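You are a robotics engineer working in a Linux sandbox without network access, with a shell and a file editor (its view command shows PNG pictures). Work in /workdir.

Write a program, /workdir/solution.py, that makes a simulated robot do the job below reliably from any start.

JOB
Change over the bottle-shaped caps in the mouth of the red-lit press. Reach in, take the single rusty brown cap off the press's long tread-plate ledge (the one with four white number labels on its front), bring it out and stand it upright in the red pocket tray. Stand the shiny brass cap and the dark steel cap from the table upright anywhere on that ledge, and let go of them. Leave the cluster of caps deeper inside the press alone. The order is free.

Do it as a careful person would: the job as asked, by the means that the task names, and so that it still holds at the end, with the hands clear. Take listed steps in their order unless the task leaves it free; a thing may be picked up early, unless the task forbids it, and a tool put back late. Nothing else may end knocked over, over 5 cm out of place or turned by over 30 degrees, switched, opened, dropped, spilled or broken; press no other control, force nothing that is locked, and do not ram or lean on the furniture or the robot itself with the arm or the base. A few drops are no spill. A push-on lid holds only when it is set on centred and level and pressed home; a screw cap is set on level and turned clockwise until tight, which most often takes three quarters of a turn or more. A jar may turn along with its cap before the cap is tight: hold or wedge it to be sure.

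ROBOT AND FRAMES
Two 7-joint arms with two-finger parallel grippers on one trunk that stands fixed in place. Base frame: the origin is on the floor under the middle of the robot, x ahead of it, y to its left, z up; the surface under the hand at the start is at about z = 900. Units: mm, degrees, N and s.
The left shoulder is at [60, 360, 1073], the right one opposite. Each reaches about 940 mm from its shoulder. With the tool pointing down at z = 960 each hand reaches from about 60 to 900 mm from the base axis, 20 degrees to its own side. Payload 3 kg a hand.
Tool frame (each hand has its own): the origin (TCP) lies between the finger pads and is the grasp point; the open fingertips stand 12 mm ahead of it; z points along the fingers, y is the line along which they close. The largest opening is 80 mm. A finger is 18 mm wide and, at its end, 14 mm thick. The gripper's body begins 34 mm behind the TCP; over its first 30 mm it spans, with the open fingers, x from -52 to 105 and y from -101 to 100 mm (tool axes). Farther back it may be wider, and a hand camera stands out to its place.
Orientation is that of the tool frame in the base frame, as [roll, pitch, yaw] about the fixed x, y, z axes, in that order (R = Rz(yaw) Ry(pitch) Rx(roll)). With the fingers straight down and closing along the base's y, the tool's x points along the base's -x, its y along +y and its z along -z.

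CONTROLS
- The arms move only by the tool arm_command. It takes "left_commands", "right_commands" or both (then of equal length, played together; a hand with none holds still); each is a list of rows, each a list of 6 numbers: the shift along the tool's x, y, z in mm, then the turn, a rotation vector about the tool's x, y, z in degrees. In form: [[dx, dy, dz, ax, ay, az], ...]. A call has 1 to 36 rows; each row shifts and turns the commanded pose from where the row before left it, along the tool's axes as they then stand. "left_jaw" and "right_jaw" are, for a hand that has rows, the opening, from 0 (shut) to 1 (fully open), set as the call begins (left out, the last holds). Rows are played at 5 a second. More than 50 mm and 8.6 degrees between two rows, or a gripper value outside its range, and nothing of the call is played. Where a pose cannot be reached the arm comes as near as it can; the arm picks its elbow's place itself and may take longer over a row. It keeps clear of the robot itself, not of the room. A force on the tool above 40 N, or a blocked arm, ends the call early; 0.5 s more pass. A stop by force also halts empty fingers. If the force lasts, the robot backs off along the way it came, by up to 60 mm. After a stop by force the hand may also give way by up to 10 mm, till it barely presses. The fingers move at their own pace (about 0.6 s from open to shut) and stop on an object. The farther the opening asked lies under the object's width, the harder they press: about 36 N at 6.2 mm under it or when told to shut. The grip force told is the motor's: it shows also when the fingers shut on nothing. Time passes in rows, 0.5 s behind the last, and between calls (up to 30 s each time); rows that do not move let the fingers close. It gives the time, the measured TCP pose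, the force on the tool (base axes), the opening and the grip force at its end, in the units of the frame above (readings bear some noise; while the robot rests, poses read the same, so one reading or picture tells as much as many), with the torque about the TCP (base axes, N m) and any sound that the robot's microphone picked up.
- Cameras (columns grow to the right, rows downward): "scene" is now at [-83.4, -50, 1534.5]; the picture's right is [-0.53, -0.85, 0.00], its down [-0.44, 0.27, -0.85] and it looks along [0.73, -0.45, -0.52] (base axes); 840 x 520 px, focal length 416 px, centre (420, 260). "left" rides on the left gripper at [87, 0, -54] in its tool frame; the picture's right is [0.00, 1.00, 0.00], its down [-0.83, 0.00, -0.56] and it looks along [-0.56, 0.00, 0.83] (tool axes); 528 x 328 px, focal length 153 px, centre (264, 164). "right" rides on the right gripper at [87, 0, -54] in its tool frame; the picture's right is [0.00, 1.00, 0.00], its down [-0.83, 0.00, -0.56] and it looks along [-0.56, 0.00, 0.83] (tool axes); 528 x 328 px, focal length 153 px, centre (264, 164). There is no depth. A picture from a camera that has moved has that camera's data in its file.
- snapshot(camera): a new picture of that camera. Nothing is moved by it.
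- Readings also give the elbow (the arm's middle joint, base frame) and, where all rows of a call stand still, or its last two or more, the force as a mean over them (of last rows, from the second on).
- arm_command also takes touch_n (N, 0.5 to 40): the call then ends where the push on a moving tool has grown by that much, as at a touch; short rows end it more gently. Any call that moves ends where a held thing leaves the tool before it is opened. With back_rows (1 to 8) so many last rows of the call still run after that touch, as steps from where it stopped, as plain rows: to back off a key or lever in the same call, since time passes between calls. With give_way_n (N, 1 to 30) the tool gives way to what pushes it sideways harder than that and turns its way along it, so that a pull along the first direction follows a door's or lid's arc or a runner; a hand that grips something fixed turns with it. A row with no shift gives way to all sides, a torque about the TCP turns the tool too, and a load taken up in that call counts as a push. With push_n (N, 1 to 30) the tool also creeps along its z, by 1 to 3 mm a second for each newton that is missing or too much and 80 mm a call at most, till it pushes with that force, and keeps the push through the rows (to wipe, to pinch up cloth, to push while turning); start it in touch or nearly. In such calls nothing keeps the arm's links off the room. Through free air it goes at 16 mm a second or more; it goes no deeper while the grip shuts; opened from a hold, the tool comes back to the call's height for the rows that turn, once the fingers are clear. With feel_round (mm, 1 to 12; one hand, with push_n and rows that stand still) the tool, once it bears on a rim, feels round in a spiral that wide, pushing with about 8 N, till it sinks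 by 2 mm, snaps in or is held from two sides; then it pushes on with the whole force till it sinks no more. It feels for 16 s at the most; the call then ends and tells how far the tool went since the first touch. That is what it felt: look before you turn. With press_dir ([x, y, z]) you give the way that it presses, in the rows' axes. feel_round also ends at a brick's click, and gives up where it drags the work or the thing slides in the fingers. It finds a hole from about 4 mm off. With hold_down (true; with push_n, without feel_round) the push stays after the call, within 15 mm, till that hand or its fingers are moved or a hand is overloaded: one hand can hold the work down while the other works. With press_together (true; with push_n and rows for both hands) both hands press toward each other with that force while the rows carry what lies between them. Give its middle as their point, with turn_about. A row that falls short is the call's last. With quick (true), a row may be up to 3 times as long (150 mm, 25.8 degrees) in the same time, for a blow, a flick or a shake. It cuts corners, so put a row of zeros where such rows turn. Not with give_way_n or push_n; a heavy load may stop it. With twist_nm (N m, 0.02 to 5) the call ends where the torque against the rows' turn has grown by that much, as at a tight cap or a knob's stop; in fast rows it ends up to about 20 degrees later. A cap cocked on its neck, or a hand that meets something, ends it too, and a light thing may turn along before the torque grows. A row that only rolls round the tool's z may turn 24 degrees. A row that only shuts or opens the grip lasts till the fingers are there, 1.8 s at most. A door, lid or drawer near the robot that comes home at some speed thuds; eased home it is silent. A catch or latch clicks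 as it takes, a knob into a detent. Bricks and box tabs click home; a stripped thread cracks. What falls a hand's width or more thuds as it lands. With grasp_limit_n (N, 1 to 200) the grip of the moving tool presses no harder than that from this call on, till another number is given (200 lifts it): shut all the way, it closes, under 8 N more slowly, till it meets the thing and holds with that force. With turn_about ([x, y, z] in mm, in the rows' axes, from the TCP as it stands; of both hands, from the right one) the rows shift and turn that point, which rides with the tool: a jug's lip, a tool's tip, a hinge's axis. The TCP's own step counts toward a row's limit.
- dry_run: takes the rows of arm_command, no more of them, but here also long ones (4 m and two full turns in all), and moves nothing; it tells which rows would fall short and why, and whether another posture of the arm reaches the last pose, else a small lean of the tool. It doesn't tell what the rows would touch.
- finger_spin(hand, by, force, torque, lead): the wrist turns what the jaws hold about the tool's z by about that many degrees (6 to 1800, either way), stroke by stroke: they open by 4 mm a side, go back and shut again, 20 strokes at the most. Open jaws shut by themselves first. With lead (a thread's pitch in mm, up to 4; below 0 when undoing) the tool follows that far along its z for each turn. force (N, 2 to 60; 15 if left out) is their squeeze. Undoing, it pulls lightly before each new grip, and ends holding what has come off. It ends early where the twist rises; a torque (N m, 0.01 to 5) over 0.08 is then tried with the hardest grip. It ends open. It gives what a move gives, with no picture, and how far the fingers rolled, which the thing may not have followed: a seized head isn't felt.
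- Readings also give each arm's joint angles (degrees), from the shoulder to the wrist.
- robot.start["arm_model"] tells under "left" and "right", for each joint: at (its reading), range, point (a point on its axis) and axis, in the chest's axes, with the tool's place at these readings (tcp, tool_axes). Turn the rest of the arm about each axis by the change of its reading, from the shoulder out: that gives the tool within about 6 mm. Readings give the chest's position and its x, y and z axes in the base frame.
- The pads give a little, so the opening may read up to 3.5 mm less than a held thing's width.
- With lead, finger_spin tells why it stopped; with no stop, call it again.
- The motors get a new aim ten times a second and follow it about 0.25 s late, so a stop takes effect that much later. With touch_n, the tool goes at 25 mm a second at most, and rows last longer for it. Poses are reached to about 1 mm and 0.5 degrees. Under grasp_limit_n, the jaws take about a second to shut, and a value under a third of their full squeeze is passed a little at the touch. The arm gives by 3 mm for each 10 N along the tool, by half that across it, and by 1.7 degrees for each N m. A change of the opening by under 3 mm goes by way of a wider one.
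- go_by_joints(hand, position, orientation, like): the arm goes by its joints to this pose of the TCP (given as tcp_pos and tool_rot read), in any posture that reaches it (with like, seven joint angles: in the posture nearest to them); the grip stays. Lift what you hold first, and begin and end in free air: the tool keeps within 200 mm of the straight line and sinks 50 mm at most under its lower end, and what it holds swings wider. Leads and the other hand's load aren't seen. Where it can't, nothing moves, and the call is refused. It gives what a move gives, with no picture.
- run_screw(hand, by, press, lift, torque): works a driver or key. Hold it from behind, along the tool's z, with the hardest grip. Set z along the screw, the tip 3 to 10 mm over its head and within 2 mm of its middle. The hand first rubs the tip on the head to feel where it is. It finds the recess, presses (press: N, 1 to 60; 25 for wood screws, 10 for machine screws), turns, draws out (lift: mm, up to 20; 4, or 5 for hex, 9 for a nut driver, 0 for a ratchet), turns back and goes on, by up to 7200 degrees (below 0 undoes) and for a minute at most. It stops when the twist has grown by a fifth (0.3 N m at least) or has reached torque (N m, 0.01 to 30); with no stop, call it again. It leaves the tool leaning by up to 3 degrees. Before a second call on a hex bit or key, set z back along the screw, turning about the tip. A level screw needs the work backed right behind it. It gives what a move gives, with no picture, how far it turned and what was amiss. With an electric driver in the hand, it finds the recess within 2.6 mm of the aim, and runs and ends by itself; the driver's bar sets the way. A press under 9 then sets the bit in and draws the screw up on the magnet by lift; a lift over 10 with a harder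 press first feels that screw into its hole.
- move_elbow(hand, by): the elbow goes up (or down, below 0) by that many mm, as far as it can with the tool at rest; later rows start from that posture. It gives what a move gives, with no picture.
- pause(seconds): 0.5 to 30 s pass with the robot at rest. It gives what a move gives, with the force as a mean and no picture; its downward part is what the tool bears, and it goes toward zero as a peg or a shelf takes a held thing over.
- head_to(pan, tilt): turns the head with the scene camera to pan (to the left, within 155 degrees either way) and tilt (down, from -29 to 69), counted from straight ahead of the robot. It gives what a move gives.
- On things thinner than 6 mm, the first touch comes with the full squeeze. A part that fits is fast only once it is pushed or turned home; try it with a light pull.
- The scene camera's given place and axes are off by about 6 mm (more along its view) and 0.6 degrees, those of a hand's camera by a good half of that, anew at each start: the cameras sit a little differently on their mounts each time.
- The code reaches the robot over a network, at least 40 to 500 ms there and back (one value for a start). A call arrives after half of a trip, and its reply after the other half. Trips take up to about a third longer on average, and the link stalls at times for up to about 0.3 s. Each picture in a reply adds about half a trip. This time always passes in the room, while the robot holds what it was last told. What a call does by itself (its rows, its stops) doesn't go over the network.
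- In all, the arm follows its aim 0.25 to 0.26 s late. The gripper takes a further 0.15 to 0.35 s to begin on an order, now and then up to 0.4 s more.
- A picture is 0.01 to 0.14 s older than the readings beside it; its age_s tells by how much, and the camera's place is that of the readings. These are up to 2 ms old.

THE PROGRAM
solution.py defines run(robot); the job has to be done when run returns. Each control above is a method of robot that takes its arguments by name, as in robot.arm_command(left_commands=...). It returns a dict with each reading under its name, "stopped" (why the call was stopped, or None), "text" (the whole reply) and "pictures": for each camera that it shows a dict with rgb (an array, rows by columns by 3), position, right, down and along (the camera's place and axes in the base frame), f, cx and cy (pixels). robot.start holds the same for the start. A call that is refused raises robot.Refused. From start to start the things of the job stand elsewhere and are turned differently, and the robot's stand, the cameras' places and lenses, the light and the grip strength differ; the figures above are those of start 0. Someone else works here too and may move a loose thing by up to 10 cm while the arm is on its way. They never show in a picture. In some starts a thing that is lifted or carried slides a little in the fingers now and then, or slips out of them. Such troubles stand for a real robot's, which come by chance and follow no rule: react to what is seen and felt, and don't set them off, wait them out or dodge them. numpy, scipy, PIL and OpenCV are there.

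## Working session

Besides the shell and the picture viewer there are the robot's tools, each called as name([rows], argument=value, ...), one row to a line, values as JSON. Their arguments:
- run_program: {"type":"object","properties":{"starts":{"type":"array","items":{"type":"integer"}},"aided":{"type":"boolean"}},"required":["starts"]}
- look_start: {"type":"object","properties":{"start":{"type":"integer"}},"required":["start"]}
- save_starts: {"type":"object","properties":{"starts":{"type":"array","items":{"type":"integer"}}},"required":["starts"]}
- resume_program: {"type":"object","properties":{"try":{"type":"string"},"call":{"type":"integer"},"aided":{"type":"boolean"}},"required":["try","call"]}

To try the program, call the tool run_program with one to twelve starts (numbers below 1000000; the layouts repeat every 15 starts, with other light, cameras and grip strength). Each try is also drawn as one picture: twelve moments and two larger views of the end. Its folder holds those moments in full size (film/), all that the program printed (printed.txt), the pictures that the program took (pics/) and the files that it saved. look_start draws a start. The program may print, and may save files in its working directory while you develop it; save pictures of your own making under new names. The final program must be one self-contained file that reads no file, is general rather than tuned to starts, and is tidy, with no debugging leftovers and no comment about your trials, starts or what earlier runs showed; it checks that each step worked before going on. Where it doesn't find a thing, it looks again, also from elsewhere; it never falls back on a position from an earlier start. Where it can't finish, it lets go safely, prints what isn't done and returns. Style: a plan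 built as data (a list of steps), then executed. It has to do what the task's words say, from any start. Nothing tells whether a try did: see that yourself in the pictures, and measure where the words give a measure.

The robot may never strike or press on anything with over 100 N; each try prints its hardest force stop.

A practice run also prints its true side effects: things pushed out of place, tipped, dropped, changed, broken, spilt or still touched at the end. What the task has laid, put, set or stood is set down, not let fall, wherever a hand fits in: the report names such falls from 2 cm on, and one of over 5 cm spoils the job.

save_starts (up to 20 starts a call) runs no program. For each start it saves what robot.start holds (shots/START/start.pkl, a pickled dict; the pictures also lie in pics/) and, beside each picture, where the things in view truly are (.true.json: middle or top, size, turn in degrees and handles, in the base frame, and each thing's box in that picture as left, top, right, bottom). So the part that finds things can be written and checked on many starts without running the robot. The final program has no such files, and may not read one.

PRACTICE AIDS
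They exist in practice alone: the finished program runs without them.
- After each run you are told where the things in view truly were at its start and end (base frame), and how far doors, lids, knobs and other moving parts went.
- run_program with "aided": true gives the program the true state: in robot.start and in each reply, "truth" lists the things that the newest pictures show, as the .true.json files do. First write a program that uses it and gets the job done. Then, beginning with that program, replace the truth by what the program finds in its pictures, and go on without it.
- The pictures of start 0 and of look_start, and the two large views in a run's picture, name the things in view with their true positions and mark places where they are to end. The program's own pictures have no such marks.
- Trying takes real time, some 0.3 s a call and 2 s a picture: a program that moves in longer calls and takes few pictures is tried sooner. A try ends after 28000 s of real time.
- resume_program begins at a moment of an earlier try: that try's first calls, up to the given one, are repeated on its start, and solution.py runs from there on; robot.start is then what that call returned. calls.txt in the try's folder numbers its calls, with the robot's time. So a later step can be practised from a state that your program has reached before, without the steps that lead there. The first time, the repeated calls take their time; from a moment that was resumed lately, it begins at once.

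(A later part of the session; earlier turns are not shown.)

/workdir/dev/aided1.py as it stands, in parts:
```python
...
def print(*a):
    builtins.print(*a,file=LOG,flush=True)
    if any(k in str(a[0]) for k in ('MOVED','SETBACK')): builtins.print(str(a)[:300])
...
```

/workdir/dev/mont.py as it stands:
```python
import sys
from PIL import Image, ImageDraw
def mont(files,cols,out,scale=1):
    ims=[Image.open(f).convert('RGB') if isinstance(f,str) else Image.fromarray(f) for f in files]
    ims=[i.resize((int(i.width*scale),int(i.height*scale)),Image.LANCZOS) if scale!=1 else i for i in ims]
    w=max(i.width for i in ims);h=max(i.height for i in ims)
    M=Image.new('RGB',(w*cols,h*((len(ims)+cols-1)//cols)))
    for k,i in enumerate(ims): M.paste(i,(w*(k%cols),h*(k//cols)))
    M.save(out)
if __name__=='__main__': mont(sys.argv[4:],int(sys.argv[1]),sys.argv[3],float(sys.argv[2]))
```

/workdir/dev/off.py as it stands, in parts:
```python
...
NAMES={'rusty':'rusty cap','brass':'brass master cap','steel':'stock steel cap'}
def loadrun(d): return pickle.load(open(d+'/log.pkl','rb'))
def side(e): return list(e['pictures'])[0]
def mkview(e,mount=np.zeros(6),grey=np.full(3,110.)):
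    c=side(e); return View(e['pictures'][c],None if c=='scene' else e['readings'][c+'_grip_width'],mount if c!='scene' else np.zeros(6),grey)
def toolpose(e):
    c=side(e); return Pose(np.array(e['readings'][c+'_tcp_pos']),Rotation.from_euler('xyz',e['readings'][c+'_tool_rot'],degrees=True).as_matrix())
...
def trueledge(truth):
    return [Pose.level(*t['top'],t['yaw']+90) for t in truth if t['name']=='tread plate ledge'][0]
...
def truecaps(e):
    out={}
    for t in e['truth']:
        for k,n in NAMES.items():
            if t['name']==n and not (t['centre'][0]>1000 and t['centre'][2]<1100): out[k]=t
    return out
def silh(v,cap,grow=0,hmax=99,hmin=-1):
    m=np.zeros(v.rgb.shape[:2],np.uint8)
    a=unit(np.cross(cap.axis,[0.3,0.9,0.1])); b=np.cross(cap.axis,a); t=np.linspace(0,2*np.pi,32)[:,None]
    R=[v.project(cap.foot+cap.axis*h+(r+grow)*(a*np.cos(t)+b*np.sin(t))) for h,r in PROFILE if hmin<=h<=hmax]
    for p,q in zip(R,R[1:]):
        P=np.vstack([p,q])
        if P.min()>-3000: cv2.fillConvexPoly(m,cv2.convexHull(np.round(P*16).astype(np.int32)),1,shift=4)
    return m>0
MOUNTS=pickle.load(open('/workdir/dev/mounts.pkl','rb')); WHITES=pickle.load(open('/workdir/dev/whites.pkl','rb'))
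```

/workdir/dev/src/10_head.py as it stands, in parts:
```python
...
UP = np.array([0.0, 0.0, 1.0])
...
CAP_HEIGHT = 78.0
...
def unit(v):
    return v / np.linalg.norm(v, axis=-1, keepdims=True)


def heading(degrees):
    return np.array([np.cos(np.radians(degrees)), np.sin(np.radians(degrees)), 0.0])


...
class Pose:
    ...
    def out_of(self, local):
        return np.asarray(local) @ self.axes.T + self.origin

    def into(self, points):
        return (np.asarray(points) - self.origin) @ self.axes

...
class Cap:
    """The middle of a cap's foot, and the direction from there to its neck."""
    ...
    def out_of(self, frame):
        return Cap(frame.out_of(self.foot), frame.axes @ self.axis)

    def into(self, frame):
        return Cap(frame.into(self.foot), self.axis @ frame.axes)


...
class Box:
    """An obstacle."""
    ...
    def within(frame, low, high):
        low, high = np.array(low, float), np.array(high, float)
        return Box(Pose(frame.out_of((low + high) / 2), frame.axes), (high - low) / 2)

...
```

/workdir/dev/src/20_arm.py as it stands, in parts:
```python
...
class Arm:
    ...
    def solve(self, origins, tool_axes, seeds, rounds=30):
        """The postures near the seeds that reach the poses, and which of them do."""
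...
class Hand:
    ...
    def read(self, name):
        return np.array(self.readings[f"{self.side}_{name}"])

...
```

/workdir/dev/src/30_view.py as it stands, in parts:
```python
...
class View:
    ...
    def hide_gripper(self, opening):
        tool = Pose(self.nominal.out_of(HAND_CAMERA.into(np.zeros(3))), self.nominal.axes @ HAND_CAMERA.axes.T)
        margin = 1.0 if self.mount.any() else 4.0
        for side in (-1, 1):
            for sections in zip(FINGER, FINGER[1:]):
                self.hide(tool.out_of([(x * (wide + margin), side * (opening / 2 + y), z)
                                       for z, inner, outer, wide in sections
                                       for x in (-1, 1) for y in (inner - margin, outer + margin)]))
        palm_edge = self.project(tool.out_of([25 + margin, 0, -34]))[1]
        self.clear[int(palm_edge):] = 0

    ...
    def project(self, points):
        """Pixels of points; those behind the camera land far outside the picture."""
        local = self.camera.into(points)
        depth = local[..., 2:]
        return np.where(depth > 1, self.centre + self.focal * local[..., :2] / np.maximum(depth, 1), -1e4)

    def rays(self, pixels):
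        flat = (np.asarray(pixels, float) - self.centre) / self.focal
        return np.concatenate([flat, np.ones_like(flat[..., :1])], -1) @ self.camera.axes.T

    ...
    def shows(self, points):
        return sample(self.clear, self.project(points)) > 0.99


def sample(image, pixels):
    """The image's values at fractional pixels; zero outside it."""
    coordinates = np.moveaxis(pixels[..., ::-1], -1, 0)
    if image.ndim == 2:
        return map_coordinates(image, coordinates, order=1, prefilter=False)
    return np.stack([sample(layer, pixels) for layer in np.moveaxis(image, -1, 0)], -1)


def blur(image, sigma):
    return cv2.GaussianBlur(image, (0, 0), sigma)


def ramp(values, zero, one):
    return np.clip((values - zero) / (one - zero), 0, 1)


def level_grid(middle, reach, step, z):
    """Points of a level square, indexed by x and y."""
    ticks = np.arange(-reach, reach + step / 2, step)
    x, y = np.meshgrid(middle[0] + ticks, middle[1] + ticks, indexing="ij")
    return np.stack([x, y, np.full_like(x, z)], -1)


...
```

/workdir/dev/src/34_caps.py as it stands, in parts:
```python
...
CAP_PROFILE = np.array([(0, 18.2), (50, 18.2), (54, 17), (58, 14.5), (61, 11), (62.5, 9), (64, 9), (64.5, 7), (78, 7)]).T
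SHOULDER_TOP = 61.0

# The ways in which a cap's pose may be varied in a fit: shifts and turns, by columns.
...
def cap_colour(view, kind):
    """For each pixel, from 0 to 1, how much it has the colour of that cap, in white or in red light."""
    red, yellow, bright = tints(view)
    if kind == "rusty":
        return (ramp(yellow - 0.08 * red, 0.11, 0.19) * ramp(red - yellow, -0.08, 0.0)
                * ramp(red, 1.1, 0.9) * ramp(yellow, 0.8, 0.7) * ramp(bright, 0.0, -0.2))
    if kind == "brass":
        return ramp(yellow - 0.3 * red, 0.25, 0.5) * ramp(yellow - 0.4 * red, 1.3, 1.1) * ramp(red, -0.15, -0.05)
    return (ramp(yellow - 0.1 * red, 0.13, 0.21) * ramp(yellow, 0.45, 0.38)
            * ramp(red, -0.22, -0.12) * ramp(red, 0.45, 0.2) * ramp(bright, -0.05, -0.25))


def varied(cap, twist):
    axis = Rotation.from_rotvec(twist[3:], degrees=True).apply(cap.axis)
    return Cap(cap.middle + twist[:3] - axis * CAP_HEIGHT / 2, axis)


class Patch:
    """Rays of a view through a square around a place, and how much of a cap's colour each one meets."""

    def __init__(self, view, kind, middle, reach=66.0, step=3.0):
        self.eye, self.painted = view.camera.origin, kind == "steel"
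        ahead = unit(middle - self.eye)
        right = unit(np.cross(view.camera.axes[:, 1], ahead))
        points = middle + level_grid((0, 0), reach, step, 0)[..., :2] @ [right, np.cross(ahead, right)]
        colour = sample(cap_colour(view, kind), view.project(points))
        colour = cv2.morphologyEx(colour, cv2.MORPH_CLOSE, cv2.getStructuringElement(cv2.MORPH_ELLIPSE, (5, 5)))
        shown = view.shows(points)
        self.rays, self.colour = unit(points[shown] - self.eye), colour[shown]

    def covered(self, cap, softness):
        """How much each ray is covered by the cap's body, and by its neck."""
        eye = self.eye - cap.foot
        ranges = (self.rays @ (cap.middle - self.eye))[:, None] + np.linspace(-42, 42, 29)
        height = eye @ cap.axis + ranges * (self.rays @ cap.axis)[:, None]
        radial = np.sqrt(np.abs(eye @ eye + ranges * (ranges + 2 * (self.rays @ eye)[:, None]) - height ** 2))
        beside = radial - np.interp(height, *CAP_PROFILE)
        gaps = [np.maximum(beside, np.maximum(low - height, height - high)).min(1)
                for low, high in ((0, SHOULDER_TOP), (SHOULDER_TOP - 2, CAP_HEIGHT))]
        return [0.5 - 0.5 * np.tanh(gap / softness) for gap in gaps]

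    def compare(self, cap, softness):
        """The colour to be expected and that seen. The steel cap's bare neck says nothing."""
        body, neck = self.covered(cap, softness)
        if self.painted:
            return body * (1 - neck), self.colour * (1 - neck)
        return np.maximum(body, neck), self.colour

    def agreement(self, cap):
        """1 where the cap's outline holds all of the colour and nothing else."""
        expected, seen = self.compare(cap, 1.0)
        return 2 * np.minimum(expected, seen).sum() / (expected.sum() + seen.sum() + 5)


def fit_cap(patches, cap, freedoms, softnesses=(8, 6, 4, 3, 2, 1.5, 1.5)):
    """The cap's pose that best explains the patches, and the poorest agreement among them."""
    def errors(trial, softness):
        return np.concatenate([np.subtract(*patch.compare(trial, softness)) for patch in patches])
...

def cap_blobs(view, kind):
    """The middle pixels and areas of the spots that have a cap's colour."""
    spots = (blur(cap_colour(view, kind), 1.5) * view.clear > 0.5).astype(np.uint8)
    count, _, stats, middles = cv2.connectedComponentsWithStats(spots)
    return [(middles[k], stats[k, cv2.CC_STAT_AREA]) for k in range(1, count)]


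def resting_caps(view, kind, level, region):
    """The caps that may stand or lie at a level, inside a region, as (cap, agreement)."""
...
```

View /tmp/a.png

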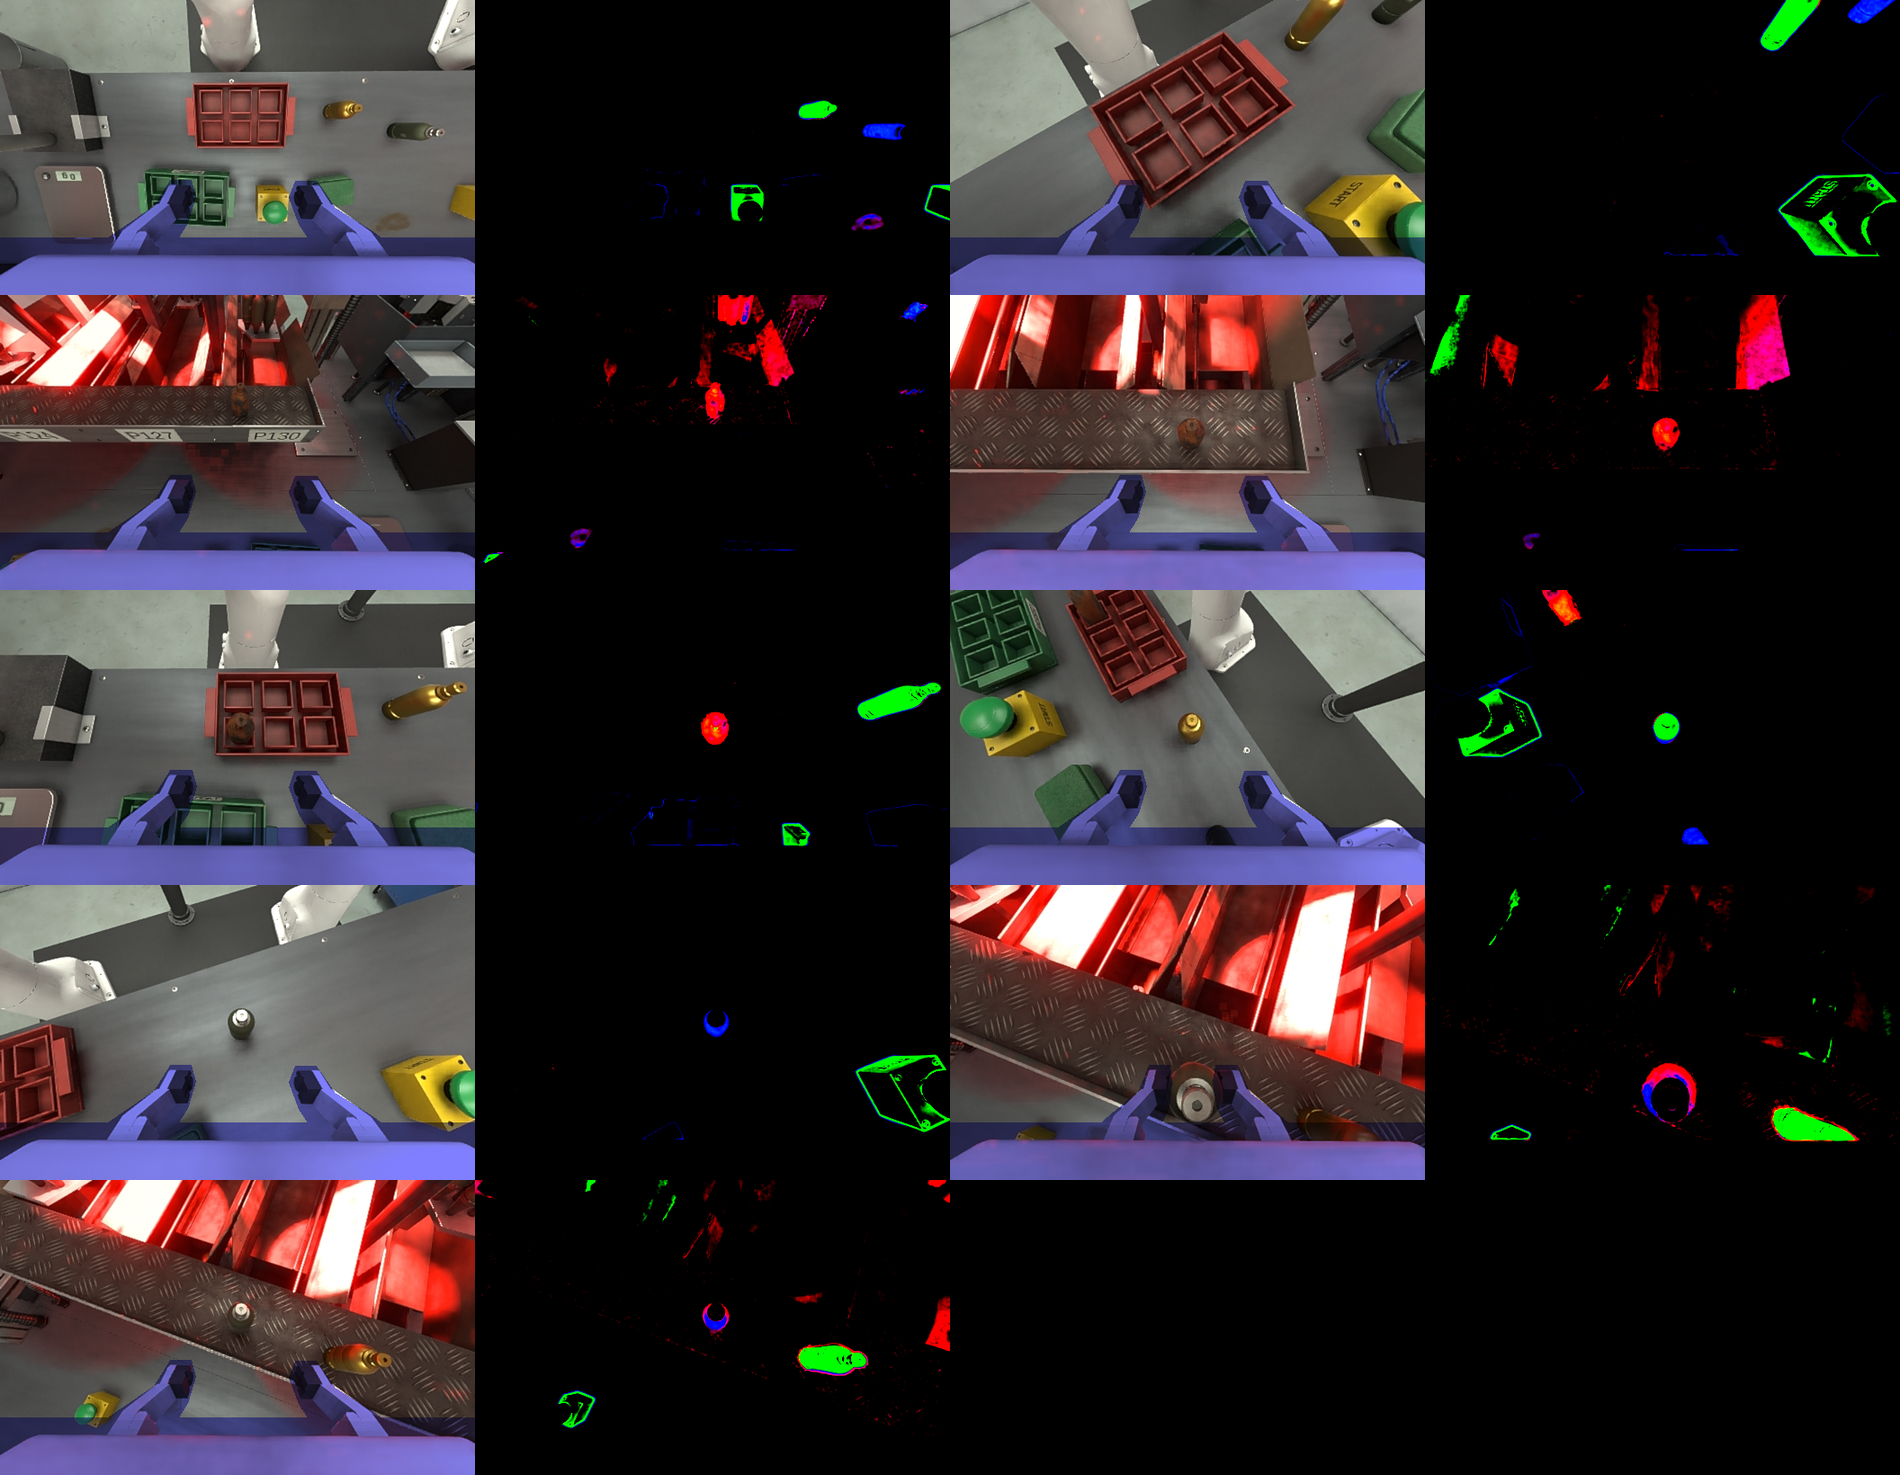

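```bash
cd /workdir/dev; cat > t7.py <<'E'
exec(open('/workdir/dev/off.py').read())
R=[]
for d in MOUNTS:
    L=loadrun(d); es=[e for e in L if e['tag'] in('tray','ledge') or 'hover' in e['tag'] or 'after' in e['tag']]
    im=np.median([e['pictures'][side(e)]['rgb'].astype(np.float32).mean(-1) for e in es],0)
    col=im[260:320,230:300].mean(1); g=np.gradient(col); k=np.argmax(g); w=g[k-2:k+3]; row=260+(w@np.arange(k-2,k+3))/w.sum()
    v=mkview(es[0],MOUNTS[d]); T=toolpose(es[0])
    r=T.axes.T@v.rays([263.5,row]); o=T.into(v.camera.origin)
    # pads: dark blobs
    P=[]
    for x0,x1 in ((170,240),(290,360)):
        sub=np.maximum(60*np.median(im[150:200,200:330])/110-im[195:255,x0:x1],0)>0
        ys,xs=np.nonzero(sub); P.append([xs.mean()+x0,ys.mean()+195])
    Q=v.project(T.out_of([[0,-45,0],[0,45,0]]))
    print(d[-7:],round(v.focal,1),MOUNTS[d][:3],round(row,1),[(o+r*(z-o[2])/r[2])[0].round(1).item() for z in (-34,-40,-45)],(np.array(P)-Q).ravel())
E
python t7.py
cat > t8.py <<'E'
exec(open('/workdir/dev/off.py').read())
from collections import defaultdict
R=defaultdict(list); F=[]
t0=time.time()
for d in MOUNTS:
    if d not in WHITES: continue
    L=loadrun(d); ld=trueledge(L[0]['truth'])
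    for i,e in enumerate(L):
        tag=e['tag'].split()
        if side(e)=='scene' or tag[0] not in('tray','ledge','hover','after','fail') : continue
        if tag[0]=='tray' and L[i-1]['tag']=='tray': continue
        v=mkview(e,MOUNTS[d],WHITES[d]); T=truecaps(e)
        for k in ([tag[1]] if len(tag)>1 else ['rusty'] if tag[0]=='ledge' else NAMES):
            C=resting_caps(v,k,900,Box.within(ld,(-700,-700,-300),(-80,600,-100)))
            if v.camera.origin[2]>1220: C+=resting_caps(v,k,1166,Box.within(ld,(-80,-500,-50),(90,520,80)))
            c=np.array(T[k]['centre']) if k in T else np.full(3,1e4)
            good=[(s,cap) for cap,s in C if np.linalg.norm(cap.middle-c)<60]; bad=[(s,cap) for cap,s in C if np.linalg.norm(cap.middle-c)>=60]
            if bad: s,cap=max(bad,key=lambda x:x[0]); F.append((round(s,2),k,d[-7:],i,ld.into(cap.middle).round().tolist(),cap.upright))
            if k in T and v.shows(c*1.):
                up=[g for g in good if g[1].upright]; ly=[g for g in good if not g[1].upright]
                if not up: print('miss',d[-7:],i,e['tag'],k); continue
                s,cap=max(up,key=lambda x:x[0]); s2,c2=max(ly,key=lambda x:x[0])
                if T[k]['tilt']>10: print('lying',d[-7:],i,k,T[k],s,s2,c2.middle,c2.axis)
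                else: R[(tag[0],k)].append((s,s2,*(cap.middle-c)[:2]))
for k,r in R.items():
    r=np.array(r); print(k,len(r),'up min/med',r[:,0].min().round(2),np.median(r[:,0]).round(2),'lying max',r[:,1].max().round(2),'margin min',(r[:,0]-r[:,1]).min().round(2),'err mean',r[:,2:].mean(0),'max',np.abs(r[:,2:]).max(0))
for f in sorted(F,reverse=True)[:14]: print(f)
print(time.time()-t0)
E
python t8.py
```

```text
_start0 153.2 [-1.37  2.95 -2.6 ] 287.2 [8.6, 28.6, 45.2] [ 3.78  0.77 -3.99  0.52]
_start6 153.2 [ 1.05  2.68 -1.41] 286.2 [13.7, 33.2, 49.5] [ 5.4  -3.22 -8.46 -2.52]
_start1 153.2 [-2.46  1.15 -5.18] 286.9 [7.3, 27.0, 43.4] [ 6.66  1.7  -2.83  0.47]
start10 153.2 [-3.6   1.55 -5.78] 284.0 [8.0, 26.9, 42.7] [ 3.66  2.23 -4.51  0.01]
start11 153.2 [ 1.77 -0.74 -3.43] 294.6 [6.4, 28.5, 47.0] [ 6.67  0.97 -4.13  0.27]
start13 153.2 [-2.71 -0.61 -3.13] 296.2 [5.4, 28.1, 47.1] [ 2.62  2.4  -4.79  1.31]
_start2 153.2 [ 0.82 -0.79 -0.2 ] 301.9 [3.7, 28.4, 49.1] [ 6.46  1.79 -3.32  0.29]
_start3 153.2 [-4.25  0.2  -4.26] 289.6 [5.4, 26.3, 43.7] [ 6.3   3.24 -2.36  2.38]
_start4 153.2 [ 0.91 -0.28  4.47] 312.7 [3.1, 33.2, 58.3] [ 9.52  0.46 -3.46  1.56]
_start5 153.2 [-0.63 -0.2  -8.3 ] 284.0 [7.2, 26.3, 42.2] [ 2.94  1.59 -5.    2.64]
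_start6 153.2 [ 1.38  3.34 -2.86] 286.2 [8.5, 28.1, 44.4] [ 3.11  2.33 -4.59  1.86]
_start7 153.2 [2.95 0.43 1.88] 304.5 [3.4, 29.0, 50.4] [ 9.84  0.92 -4.51 -1.23]
_start8 153.2 [-0.29  0.91 -3.21] 290.6 [4.5, 25.3, 42.6] [ 1.83  1.69 -7.99  3.16]
_start9 153.2 [-3.31  0.17 -4.  ] 291.5 [6.8, 28.0, 45.6] [ 7.35  0.01 -3.34  1.63]Traceback (most recent call last):
  File "/workdir/dev/t8.py", line 19, in <module>
    if k in T and v.shows(c*1.):
                  ~~~~~~~^^^^^^
  File "/workdir/dev/src/30_view.py", line 56, in shows
    return sample(self.clear, self.project(points)) > 0.99
           ~~~~~~^^^^^^^^^^^^^^^^^^^^^^^^^^^^^^^^^^
  File "/workdir/dev/src/30_view.py", line 63, in sample
    return map_coordinates(image, coordinates, order=1, prefilter=False)
    raise RuntimeError('input and output rank must be > 0')
RuntimeError: input and output rank must be > 0
```

```bash
cd /workdir/dev; sed -i 's/tool.out_of(\[25 + margin, 0, -34\])/tool.out_of([31 + margin, 0, -40])/' src/30_view.py; sed -i 's/v.shows(c\*1.)/v.shows([c*1.])[0]/' t8.py; python t8.py
```

```text
lying _start1 15 rusty {'name': 'rusty cap', 'centre': [393.0, -378.0, 942.0], 'size': [37.0, 36.0, 78.0], 'yaw': 103.0, 'tilt': 73, 'foot_top_z': [907.0, 978.0]} 0.6369691941442766 0.8857237710416278 [ 387.89 -376.08  918.2 ] [1.   0.02 0.  ]
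miss start11 27 fail steel
lying _start7 11 rusty {'name': 'rusty cap', 'centre': [827.0, -449.0, 1184.0], 'size': [37.0, 36.0, 78.0], 'yaw': -71.0, 'tilt': 90, 'foot_top_z': [1164.0, 1205.0]} 0.8408879208805367 0.9332895889153213 [ 827.35 -447.8  1184.2 ] [0.94 0.35 0.  ]
('tray', 'brass') 13 up min/med 0.85 0.89 lying max 0.91 margin min -0.01 err mean [-0.39  3.34] max [1.85 5.  ]
('tray', 'steel') 12 up min/med 0.84 0.88 lying max 0.91 margin min -0.02 err mean [-0.71  7.26] max [2.86 9.87]
('ledge', 'rusty') 26 up min/med 0.64 0.82 lying max 0.83 margin min 0.02 err mean [ 2.69 -0.6 ] max [10.46  8.98]
('hover', 'rusty') 13 up min/med 0.69 0.86 lying max 0.76 margin min -0.06 err mean [1.16 0.26] max [3.92 2.38]
('after', 'rusty') 10 up min/med 0.9 0.92 lying max 0.82 margin min 0.12 err mean [-2.97  0.11] max [4.05 2.79]
('hover', 'brass') 11 up min/med 0.8 0.87 lying max 0.68 margin min 0.17 err mean [-1.13 -0.31] max [1.78 1.98]
('after', 'brass') 10 up min/med 0.85 0.87 lying max 0.71 margin min 0.18 err mean [1.34 0.18] max [2.5 1.5]
('hover', 'steel') 10 up min/med 0.65 0.7 lying max 0.5 margin min 0.24 err mean [-2.79  0.61] max [3.75 2.92]
('after', 'steel') 9 up min/med 0.6 0.69 lying max 0.48 margin min 0.24 err mean [3.04 0.44] max [4.63 1.92]
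('fail', 'rusty') 1 up min/med 0.91 0.91 lying max 0.83 margin min 0.07 err mean [  5.58 -14.62] max [ 5.58 14.62]
('fail', 'brass') 1 up min/med 0.85 0.85 lying max 0.86 margin min -0.01 err mean [-1.52  1.32] max [1.52 1.32]
('fail', 'steel') 1 up min/med 0.74 0.74 lying max 0.78 margin min -0.03 err mean [-4.07  5.35] max [4.07 5.35]
(np.float64(0.91), 'brass', '_start5', 16, [-368.0, -237.0, -248.0], np.False_)
(np.float64(0.88), 'brass', '_start3', 16, [-388.0, -275.0, -248.0], np.False_)
(np.float64(0.77), 'brass', 'start11', 27, [-392.0, 268.0, -248.0], np.False_)
(np.float64(0.72), 'brass', '_start3', 2, [-392.0, -249.0, -248.0], np.False_)
(np.float64(0.71), 'brass', '_start9', 2, [-390.0, -250.0, -248.0], np.False_)
(np.float64(0.71), 'brass', '_start0', 2, [-392.0, -250.0, -248.0], np.False_)
(np.float64(0.7), 'brass', '_start5', 2, [-393.0, -254.0, -248.0], np.False_)
(np.float64(0.69), 'brass', 'start10', 2, [-391.0, -256.0, -248.0], np.False_)
(np.float64(0.67), 'brass', '_start1', 16, [-392.0, -268.0, -248.0], np.False_)
(np.float64(0.66), 'steel', 'start11', 27, [-522.0, 51.0, -248.0], np.False_)
(np.float64(0.66), 'rusty', 'start10', 7, [37.0, -318.0, 18.0], np.False_)
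(np.float64(0.66), 'brass', '_start0', 16, [-361.0, -233.0, -248.0], np.False_)
(np.float64(0.65), 'brass', '_start1', 2, [-383.0, -249.0, -248.0], np.False_)
(np.float64(0.64), 'rusty', '_start7', 11, [114.0, -301.0, 18.0], np.False_)
11.402365684509277
```

```bash
cd /workdir/dev; cat > t9.py <<'E'
exec(open('/workdir/dev/off.py').read())
# mean colour on the axial plane of caps seen from the side
acc={k:[] for k in NAMES}
for d in WHITES:
    L=loadrun(d)
    for e in L[2:]:
        if side(e)=='scene': continue
        v=mkview(e,MOUNTS[d],WHITES[d])
        for k,t in truecaps(e).items():
            if t['tilt']>1 or e['held']==k: continue
            c=np.array(t['centre'],float); r=c-v.camera.origin; D=np.linalg.norm(r)
            if D>330 or abs(r[2])/D>0.72: continue
            s=unit(np.cross(r,UP)); x,h=np.meshgrid(np.arange(-30,30,.25),np.arange(100,-25,-.25))
            P=c-39*UP+x[...,None]*s+h[...,None]*UP
            if v.shows(P[::20,::20]).mean()<0.95: continue
            m=silh(v,Cap(c-39*UP,UP)).astype(np.float32); n=silh(v,Cap(c-39*UP,UP),hmin=61).astype(np.float32)
            acc[k].append((sample(cap_colour(v,k),v.project(P)),sample(m,v.project(P)),sample(v.rgb,v.project(P)),sample(n,v.project(P))))
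ims=[]
for k,A in acc.items():
    print(k,len(A))
    for a in A[::max(1,len(A)//3)][:3]:
        im=np.uint8(a[2]).copy(); im2=np.uint8(np.dstack([a[0]]*3)*255)
        for m in (a[1],a[3]):
            cs,_=cv2.findContours(np.uint8(m>.5),cv2.RETR_EXTERNAL,cv2.CHAIN_APPROX_NONE); cv2.drawContours(im2,cs,-1,(255,0,0))
        ims+= [im,im2]
mont(ims,9,'/tmp/a.png',0.8)
E
python t9.py
```

```text
rusty 10
brass 9
steel 0
```

View /tmp/a.png

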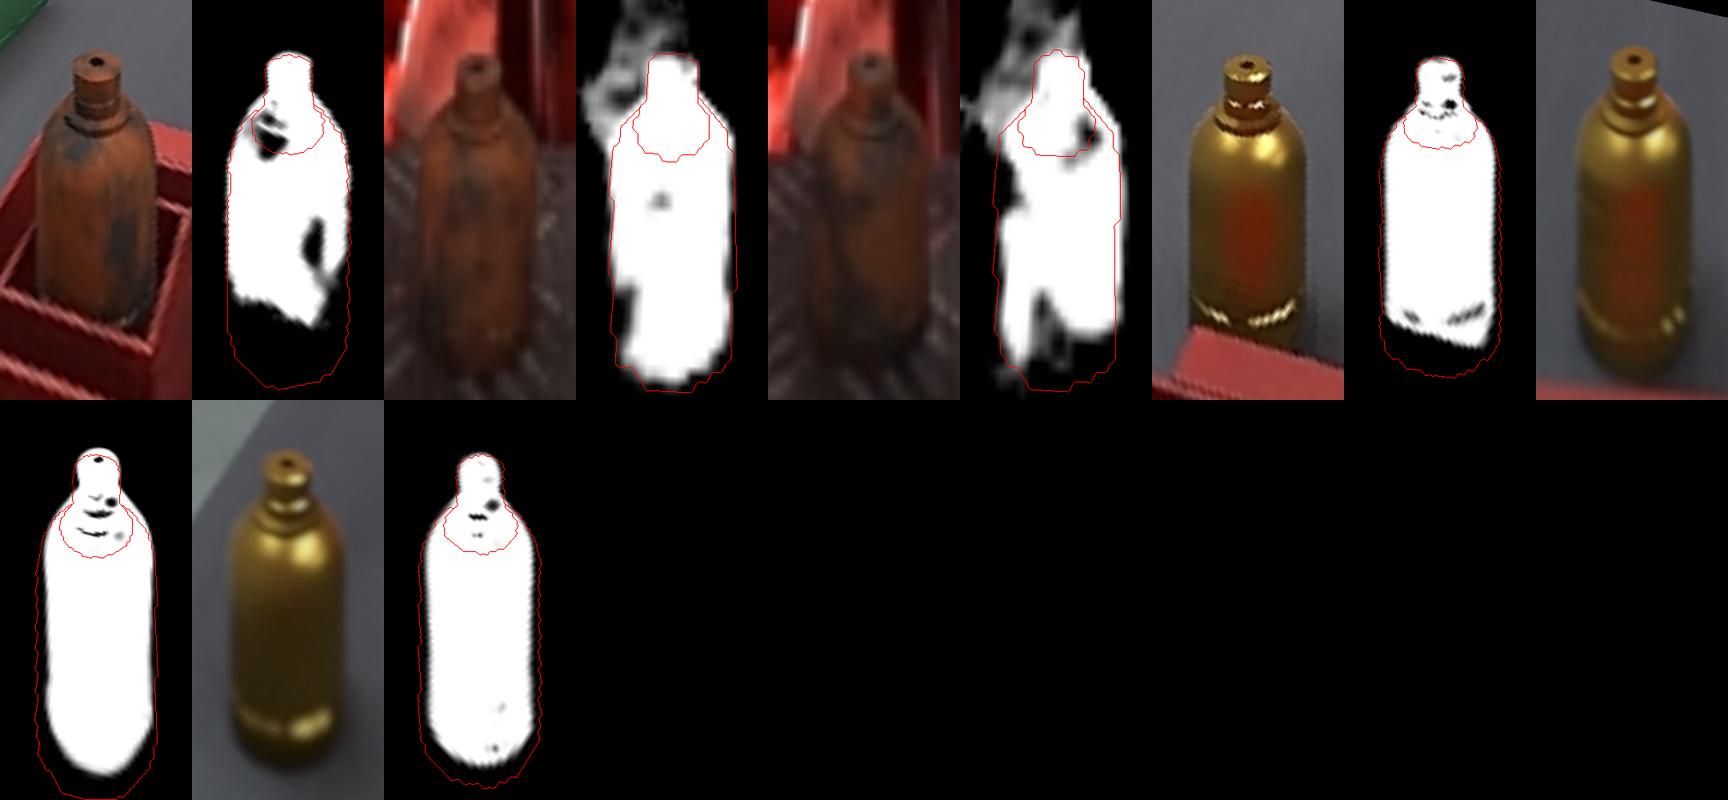

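```bash
cd /workdir/dev; python - <<'E'
s=open('src/34_caps.py').read()
s=s.replace("SHOULDER_TOP = 61.0\n","BODY_SPAN = (4.0, 57.0)\nNECK_SPAN = (56.0, 78.0)\nBORE_RADIUS = 2.6\nNECK_RADIUS = 7.0\n")
s=s.replace("for low, high in ((0, SHOULDER_TOP), (SHOULDER_TOP - 2, CAP_HEIGHT))]","for low, high in (BODY_SPAN, NECK_SPAN)]")
s=s.replace("ramp(bright, 0.0, -0.2))","ramp(bright, -0.15, -0.35))").replace("ramp(bright, -0.05, -0.25))","ramp(bright, -0.15, -0.35))")
s=s.replace("ramp(yellow - 0.3 * red, 0.25, 0.5)","ramp(yellow - 0.3 * red, 0.22, 0.42)")
open('src/34_caps.py','w').write(s)
s=open('t8.py').read()
s=s.replace("R=defaultdict(list)","if len(sys.argv)>1: exec(sys.argv[1])\nR=defaultdict(list)").replace("if bad: s,cap","bad=[b for b in bad if np.abs(np.abs(ld.into(b[1].middle)+[370,0,0])[:2]-[0,255]).max()>45]\n            if bad: s,cap").replace("[:14]","[:6]")
open('t8.py','w').write(s)
E
python t8.py | grep -v '^lying\|fail'; for o in "BODY_SPAN=(6,55);NECK_SPAN=(54,78)" "BODY_SPAN=(4,59);NECK_SPAN=(58,78)"; do echo $o; python t8.py "$o" | grep "^('" | grep -v fail; done
```

```text
('tray', 'brass') 13 up min/med 0.86 0.92 lying max 0.91 margin min 0.01 err mean [-0.32  1.83] max [1.83 3.65]
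('tray', 'steel') 12 up min/med 0.86 0.88 lying max 0.91 margin min -0.01 err mean [-0.85  3.56] max [3.04 5.12]
('ledge', 'rusty') 26 up min/med 0.63 0.81 lying max 0.83 margin min 0.03 err mean [0.54 0.09] max [8.09 7.37]
('hover', 'rusty') 13 up min/med 0.71 0.87 lying max 0.77 margin min -0.06 err mean [1.04 0.25] max [3.48 2.3 ]
('after', 'rusty') 10 up min/med 0.9 0.91 lying max 0.84 margin min 0.09 err mean [-2.95  0.12] max [4.26 2.57]
('hover', 'brass') 11 up min/med 0.85 0.9 lying max 0.72 margin min 0.15 err mean [-0.96 -0.44] max [1.73 2.07]
('after', 'brass') 10 up min/med 0.87 0.89 lying max 0.76 margin min 0.16 err mean [1.04 0.08] max [2.   1.47]
('hover', 'steel') 10 up min/med 0.73 0.78 lying max 0.54 margin min 0.26 err mean [-4.06  0.81] max [5.06 3.92]
('after', 'steel') 9 up min/med 0.14 0.76 lying max 0.53 margin min -0.26 err mean [3.8  0.25] max [7.31 3.11]
(np.float64(0.63), 'steel', 'start10', 2, [-294.0, 86.0, -248.0], np.False_)
(np.float64(0.61), 'steel', '_start0', 2, [-290.0, 81.0, -248.0], np.False_)
(np.float64(0.61), 'rusty', '_start7', 11, [108.0, -301.0, 18.0], np.False_)
(np.float64(0.59), 'steel', '_start1', 2, [-297.0, 88.0, -248.0], np.False_)
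(np.float64(0.59), 'rusty', '_start3', 2, [-309.0, 75.0, -248.0], np.False_)
(np.float64(0.59), 'brass', '_start5', 16, [-388.0, 312.0, -248.0], np.False_)
11.368484735488892
BODY_SPAN=(6,55);NECK_SPAN=(54,78)
('tray', 'brass') 13 up min/med 0.86 0.92 lying max 0.92 margin min 0.01 err mean [-0.32  1.31] max [1.86 2.87]
('tray', 'steel') 12 up min/med 0.86 0.87 lying max 0.9 margin min -0.01 err mean [-0.94  1.13] max [3.74 4.22]
('ledge', 'rusty') 26 up min/med 0.63 0.81 lying max 0.82 margin min 0.04 err mean [-0.44  0.46] max [7.22 6.65]
('hover', 'rusty') 13 up min/med 0.71 0.87 lying max 0.78 margin min -0.05 err mean [0.89 0.24] max [3.26 2.1 ]
('after', 'rusty') 10 up min/med 0.9 0.91 lying max 0.85 margin min 0.08 err mean [-2.85  0.11] max [3.82 2.62]
('hover', 'brass') 11 up min/med 0.85 0.9 lying max 0.73 margin min 0.15 err mean [-0.97 -0.48] max [1.74 2.05]
('after', 'brass') 10 up min/med 0.88 0.89 lying max 0.77 margin min 0.15 err mean [1.07 0.09] max [2.01 1.44]
('hover', 'steel') 10 up min/med 0.18 0.79 lying max 0.58 margin min -0.28 err mean [-2.94  0.71] max [5.27 4.08]
('after', 'steel') 9 up min/med 0.21 0.78 lying max 0.56 margin min -0.22 err mean [4.38 0.56] max [6.74 3.16]
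BODY_SPAN=(4,59);NECK_SPAN=(58,78)
('tray', 'brass') 13 up min/med 0.86 0.92 lying max 0.91 margin min 0.01 err mean [-0.32  1.84] max [1.84 3.66]
('tray', 'steel') 12 up min/med 0.85 0.89 lying max 0.91 margin min -0.01 err mean [-0.85  3.48] max [2.95 5.53]
('ledge', 'rusty') 26 up min/med 0.63 0.81 lying max 0.83 margin min 0.04 err mean [0.51 0.09] max [8.07 7.35]
('hover', 'rusty') 13 up min/med 0.71 0.87 lying max 0.77 margin min -0.06 err mean [1.06 0.26] max [3.7  2.25]
('after', 'rusty') 10 up min/med 0.9 0.91 lying max 0.84 margin min 0.09 err mean [-2.95  0.13] max [4.26 2.59]
('hover', 'brass') 11 up min/med 0.85 0.9 lying max 0.72 margin min 0.16 err mean [-0.96 -0.43] max [1.73 2.07]
('after', 'brass') 10 up min/med 0.87 0.89 lying max 0.76 margin min 0.16 err mean [1.04 0.07] max [1.98 1.48]
('hover', 'steel') 10 up min/med 0.68 0.74 lying max 0.53 margin min 0.24 err mean [-3.34  0.78] max [4.31 3.04]
('after', 'steel') 9 up min/med 0.63 0.72 lying max 0.51 margin min 0.24 err mean [3.86 0.45] max [5.27 2.14]
```

```bash
cd /workdir/dev; python - <<'E'
s=open('src/34_caps.py').read()
a=s.index("class Patch"); b=s.index("def cap_blobs")
s=s[:a]+'''class Patch:
    """Rays of a view through a square around a place, and how much of a cap's colour each one meets."""

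    def __init__(self, view, kind, middle, reach=66.0, step=3.0):
        self.eye, self.bare_neck = view.camera.origin, kind == "steel"
        ahead = unit(middle - self.eye)
        right = unit(np.cross(view.camera.axes[:, 1], ahead))
        points = middle + level_grid((0, 0), reach, step, 0)[..., :2] @ [right, np.cross(ahead, right)]
        colour = sample(cap_colour(view, kind), view.project(points))
        if not self.bare_neck:
            colour = cv2.morphologyEx(colour, cv2.MORPH_CLOSE, cv2.getStructuringElement(cv2.MORPH_ELLIPSE, (5, 5)))
        shown = view.shows(points)
        self.rays, self.colour = unit(points[shown] - self.eye), colour[shown]

    def expected(self, cap, softness):
        """The colour that each ray would meet on this cap, with a soft outline."""
        eye = self.eye - cap.foot
        ranges = (self.rays @ (cap.middle - self.eye))[:, None] + np.linspace(-42, 42, 29)
        height = eye @ cap.axis + ranges * (self.rays @ cap.axis)[:, None]
        radial = np.sqrt(np.abs(eye @ eye + ranges * (ranges + 2 * (self.rays @ eye)[:, None]) - height ** 2))
        beside = radial - np.interp(height, *CAP_PROFILE)
        gaps = [np.maximum(beside, np.maximum(low - height, height - high)).min(1) for low, high in CAP_PARTS]
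        body, neck = 0.5 - 0.5 * np.tanh(np.array(gaps) / softness)
        if not self.bare_neck:
            return np.maximum(body, neck)
        return body * (1 - neck) if eye @ cap.axis > CAP_HEIGHT else body

    def agreement(self, cap):
        """1 where the cap's outline holds all of the colour and nothing else."""
        expected = self.expected(cap, 1.0)
        return 2 * np.minimum(expected, self.colour).sum() / (expected.sum() + self.colour.sum() + 5)


def fit_cap(patches, cap, freedoms, softnesses=(8, 6, 4, 3, 2, 1.5, 1.5)):
    """The cap's pose that best explains the patches, and the poorest agreement among them."""
    def errors(trial, softness):
        return np.concatenate([patch.expected(trial, softness) - patch.colour for patch in patches])

    for softness in softnesses:
        now = errors(cap, softness)
        slopes = np.column_stack([(errors(varied(cap, 0.3 * way), softness) - now) / 0.3 for way in freedoms.T])
        weighted = slopes * np.where(now > 0, 0.5, 1.0)[:, None]
        change = np.linalg.solve(weighted.T @ slopes + 2e-3 * np.eye(freedoms.shape[1]), weighted.T @ now)
        cap = varied(cap, -freedoms @ change)
    return cap, min(patch.agreement(cap) for patch in patches)


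'''+s[b:]
s=s.replace("BODY_SPAN = (4.0, 57.0)\nNECK_SPAN = (56.0, 78.0)\n","CAP_PARTS = [(6.0, 58.0), (57.0, 78.0)]\n")
open('src/34_caps.py','w').write(s)
E
python t8.py | grep -v 'fail'; for o in "CAP_PARTS=[(8,59),(59,78)]" ; do echo $o; python t8.py "$o" | grep "^('" | grep -v fail; done
```

```text
lying _start1 15 rusty {'name': 'rusty cap', 'centre': [393.0, -378.0, 942.0], 'size': [37.0, 36.0, 78.0], 'yaw': 103.0, 'tilt': 73, 'foot_top_z': [907.0, 978.0]} 0.6314070889481381 0.8483696421301755 [ 388.39 -375.91  918.2 ] [1.   0.01 0.  ]
lying _start7 11 rusty {'name': 'rusty cap', 'centre': [827.0, -449.0, 1184.0], 'size': [37.0, 36.0, 78.0], 'yaw': -71.0, 'tilt': 90, 'foot_top_z': [1164.0, 1205.0]} 0.8409706744969293 0.9332479759659457 [ 827.39 -447.79 1184.2 ] [0.94 0.35 0.  ]
('tray', 'brass') 13 up min/med 0.86 0.92 lying max 0.92 margin min 0.0 err mean [-0.34  1.45] max [1.84 2.87]
('tray', 'steel') 12 up min/med 0.83 0.85 lying max 0.91 margin min -0.03 err mean [-0.76  4.01] max [3.72 8.22]
('ledge', 'rusty') 26 up min/med 0.63 0.81 lying max 0.81 margin min 0.04 err mean [-0.36  0.45] max [7.29 6.75]
('hover', 'rusty') 13 up min/med 0.71 0.87 lying max 0.78 margin min -0.05 err mean [1.06 0.28] max [3.51 2.74]
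('after', 'rusty') 10 up min/med 0.9 0.91 lying max 0.85 margin min 0.08 err mean [-2.93  0.13] max [3.93 2.78]
('hover', 'brass') 11 up min/med 0.85 0.9 lying max 0.73 margin min 0.15 err mean [-0.99 -0.47] max [1.75 2.03]
('after', 'brass') 10 up min/med 0.88 0.89 lying max 0.77 margin min 0.15 err mean [1.13 0.09] max [2.05 1.44]
('hover', 'steel') 10 up min/med 0.73 0.75 lying max 0.5 margin min 0.24 err mean [-4.77  0.94] max [5.39 4.4 ]
('after', 'steel') 9 up min/med 0.69 0.72 lying max 0.47 margin min 0.26 err mean [5.28 0.54] max [6.29 2.75]
(np.float64(0.61), 'rusty', '_start7', 11, [106.0, -301.0, 18.0], np.False_)
(np.float64(0.6), 'rusty', '_start3', 2, [-309.0, 71.0, -248.0], np.False_)
(np.float64(0.58), 'steel', 'start11', 27, [-524.0, 47.0, -248.0], np.False_)
(np.float64(0.58), 'brass', '_start5', 16, [-390.0, 307.0, -248.0], np.False_)
(np.float64(0.56), 'steel', '_start2', 31, [93.0, -477.0, 39.0], np.True_)
(np.float64(0.55), 'rusty', 'start10', 7, [41.0, -319.0, 18.0], np.False_)
10.852803945541382
CAP_PARTS=[(8,59),(59,78)]
('tray', 'brass') 13 up min/med 0.86 0.92 lying max 0.92 margin min -0.0 err mean [-0.26  0.98] max [1.88 2.74]
('tray', 'steel') 12 up min/med 0.84 0.86 lying max 0.91 margin min -0.02 err mean [-0.83  0.8 ] max [2.96 3.59]
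('ledge', 'rusty') 26 up min/med 0.62 0.8 lying max 0.81 margin min 0.05 err mean [-1.22  0.82] max [7.03 6.3 ]
('hover', 'rusty') 13 up min/med 0.7 0.87 lying max 0.79 margin min -0.04 err mean [1.04 0.31] max [4.1  2.95]
('after', 'rusty') 10 up min/med 0.9 0.91 lying max 0.86 margin min 0.06 err mean [-2.99  0.08] max [4.11 2.71]
('hover', 'brass') 11 up min/med 0.85 0.9 lying max 0.75 margin min 0.14 err mean [-0.91 -0.44] max [1.66 2.07]
('after', 'brass') 10 up min/med 0.88 0.9 lying max 0.79 margin min 0.14 err mean [1.02 0.05] max [1.82 1.48]
('hover', 'steel') 10 up min/med 0.66 0.71 lying max 0.51 margin min 0.25 err mean [-2.98  0.56] max [3.59 2.51]
('after', 'steel') 9 up min/med 0.6 0.7 lying max 0.48 margin min 0.23 err mean [3.54 0.53] max [5.18 2.65]
```

```bash
cd /workdir/dev; sed -i 's/CAP_PARTS = \[(6.0, 58.0), (57.0, 78.0)\]/CAP_PARTS = [(8.0, 59.0), (58.0, 78.0)]/' src/34_caps.py
cat >> src/34_caps.py <<'E'
def find_top(view, cap, sideways, lengthways):
    """The middle of a cap's top face, seen from close above, by the rims of its bore and neck; or None.

    It is looked for within so many mm of where cap has it, across and along the line of sight.
    """
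    bright = np.log(blur(view.rgb.mean(-1), 0.5) + 8)
    top = cap.foot + cap.axis * CAP_HEIGHT
    sight = unit(top - view.camera.origin)
    across = unit(np.cross(cap.axis, view.camera.axes[:, 1]))
    face = np.array([across, np.cross(cap.axis, across)])
    spokes = np.array([heading(angle)[:2] for angle in range(0, 360, 15)]) @ face

    def step_at(tops, radius):
        inner, outer = (sample(bright, view.project(tops[:, None] + spokes * r)) for r in (radius - 0.45, radius + 0.45))
        return np.tanh((outer - inner) / 0.25)

    for reach, depth, step in ((sideways, lengthways, 0.5), (0.6, min(lengthways, 2.0), 0.15)):
        flat = level_grid((0, 0), reach, step, 0)[..., :2].reshape(-1, 2) @ face
        tops = np.vstack([top + flat + sight * d for d in np.linspace(-depth, depth, int(depth / step / 2) * 2 + 1)])
        bore, rim = step_at(tops, BORE_RADIUS).mean(1), np.abs(step_at(tops, NECK_RADIUS)).mean(1)
        best = np.argmax(bore + rim)
        top = tops[best]
    return top, bore[best], rim[best]


E
cat > t10.py <<'E'
exec(open('/workdir/dev/off.py').read())
from collections import defaultdict
if len(sys.argv)>1: exec(sys.argv[1])
R=defaultdict(list); t0=time.time(); rng=np.random.default_rng(0); n=0
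for d in WHITES:
    L=loadrun(d)
    for i,e in enumerate(L):
        tag=e['tag'].split()
        if tag[0] not in('around','lifted','above','down'): continue
        k=tag[1]; t=truecaps(e).get(k)
        if not t or t['tilt']>1: continue
        v=mkview(e,MOUNTS[d],WHITES[d]); c=Cap(np.array(t['centre'])-39*UP,UP); T=toolpose(e); f=unit(T.axes[:,2]*[1,1,0])
        top,b,r=find_top(v,Cap(c.foot+rng.uniform(-3,3,3),UP),6,8); er=top-c.foot-78*UP; n+=1
        R[k,tag[0]].append((er@f,er@T.axes[:,1],er[2],b,r))
for k,r in sorted(R.items()):
    r=np.array(r); print(k,len(r),'mean',r.mean(0),'sd',r[:,:3].std(0),'max',np.abs(r[:,:3]).max(0),'min',r[:,3:].min(0))
print((time.time()-t0)/n)
E
python t10.py
```

```text
('brass', 'above') 10 mean [-2.47  0.11 -2.45  0.91  0.94] sd [0.58 0.88 1.05] max [3.38 1.88 3.79] min [0.83 0.86]
('brass', 'around') 11 mean [-1.11  0.09  0.67  0.87  0.78] sd [1.37 1.06 3.88] max [2.97 1.94 6.17] min [0.78 0.71]
('brass', 'down') 10 mean [-2.42  0.07 -2.28  0.91  0.94] sd [0.62 0.69 0.91] max [3.5  1.63 3.55] min [0.85 0.83]
('brass', 'lifted') 10 mean [-0.87  0.22  1.2   0.91  0.79] sd [1.44 1.16 4.29] max [3.46 1.94 6.28] min [0.87 0.7 ]
('rusty', 'above') 11 mean [0.21 0.27 3.99 0.92 0.77] sd [0.91 0.88 2.65] max [1.76 1.36 6.88] min [0.87 0.65]
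('rusty', 'around') 13 mean [-0.59  0.02  2.94  0.95  0.73] sd [1.07 0.65 2.77] max [2.62 1.29 6.41] min [0.91 0.64]
('rusty', 'down') 11 mean [0.14 0.07 3.03 0.93 0.72] sd [0.76 1.02 2.65] max [1.66 1.61 6.01] min [0.89 0.65]
('rusty', 'lifted') 12 mean [ 0.03 -0.02  4.37  0.92  0.75] sd [0.9  0.57 1.19] max [1.87 1.05 6.47] min [0.84 0.66]
('steel', 'above') 9 mean [-2.64  0.19 -2.04  0.94  0.94] sd [0.85 0.68 0.42] max [3.96 1.63 2.98] min [0.89 0.89]
('steel', 'around') 10 mean [-1.73  0.17 -1.02  0.9   0.87] sd [1.03 0.94 2.48] max [3.05 1.56 6.35] min [0.83 0.82]
('steel', 'down') 9 mean [-2.53 -0.01 -1.82  0.94  0.94] sd [0.78 0.72 0.36] max [3.75 1.46 2.59] min [0.89 0.9 ]
('steel', 'lifted') 10 mean [-1.46  0.03 -0.38  0.89  0.87] sd [1.39 1.17 3.29] max [3.34 1.96 6.99] min [0.77 0.79]
0.08652523964170426
```

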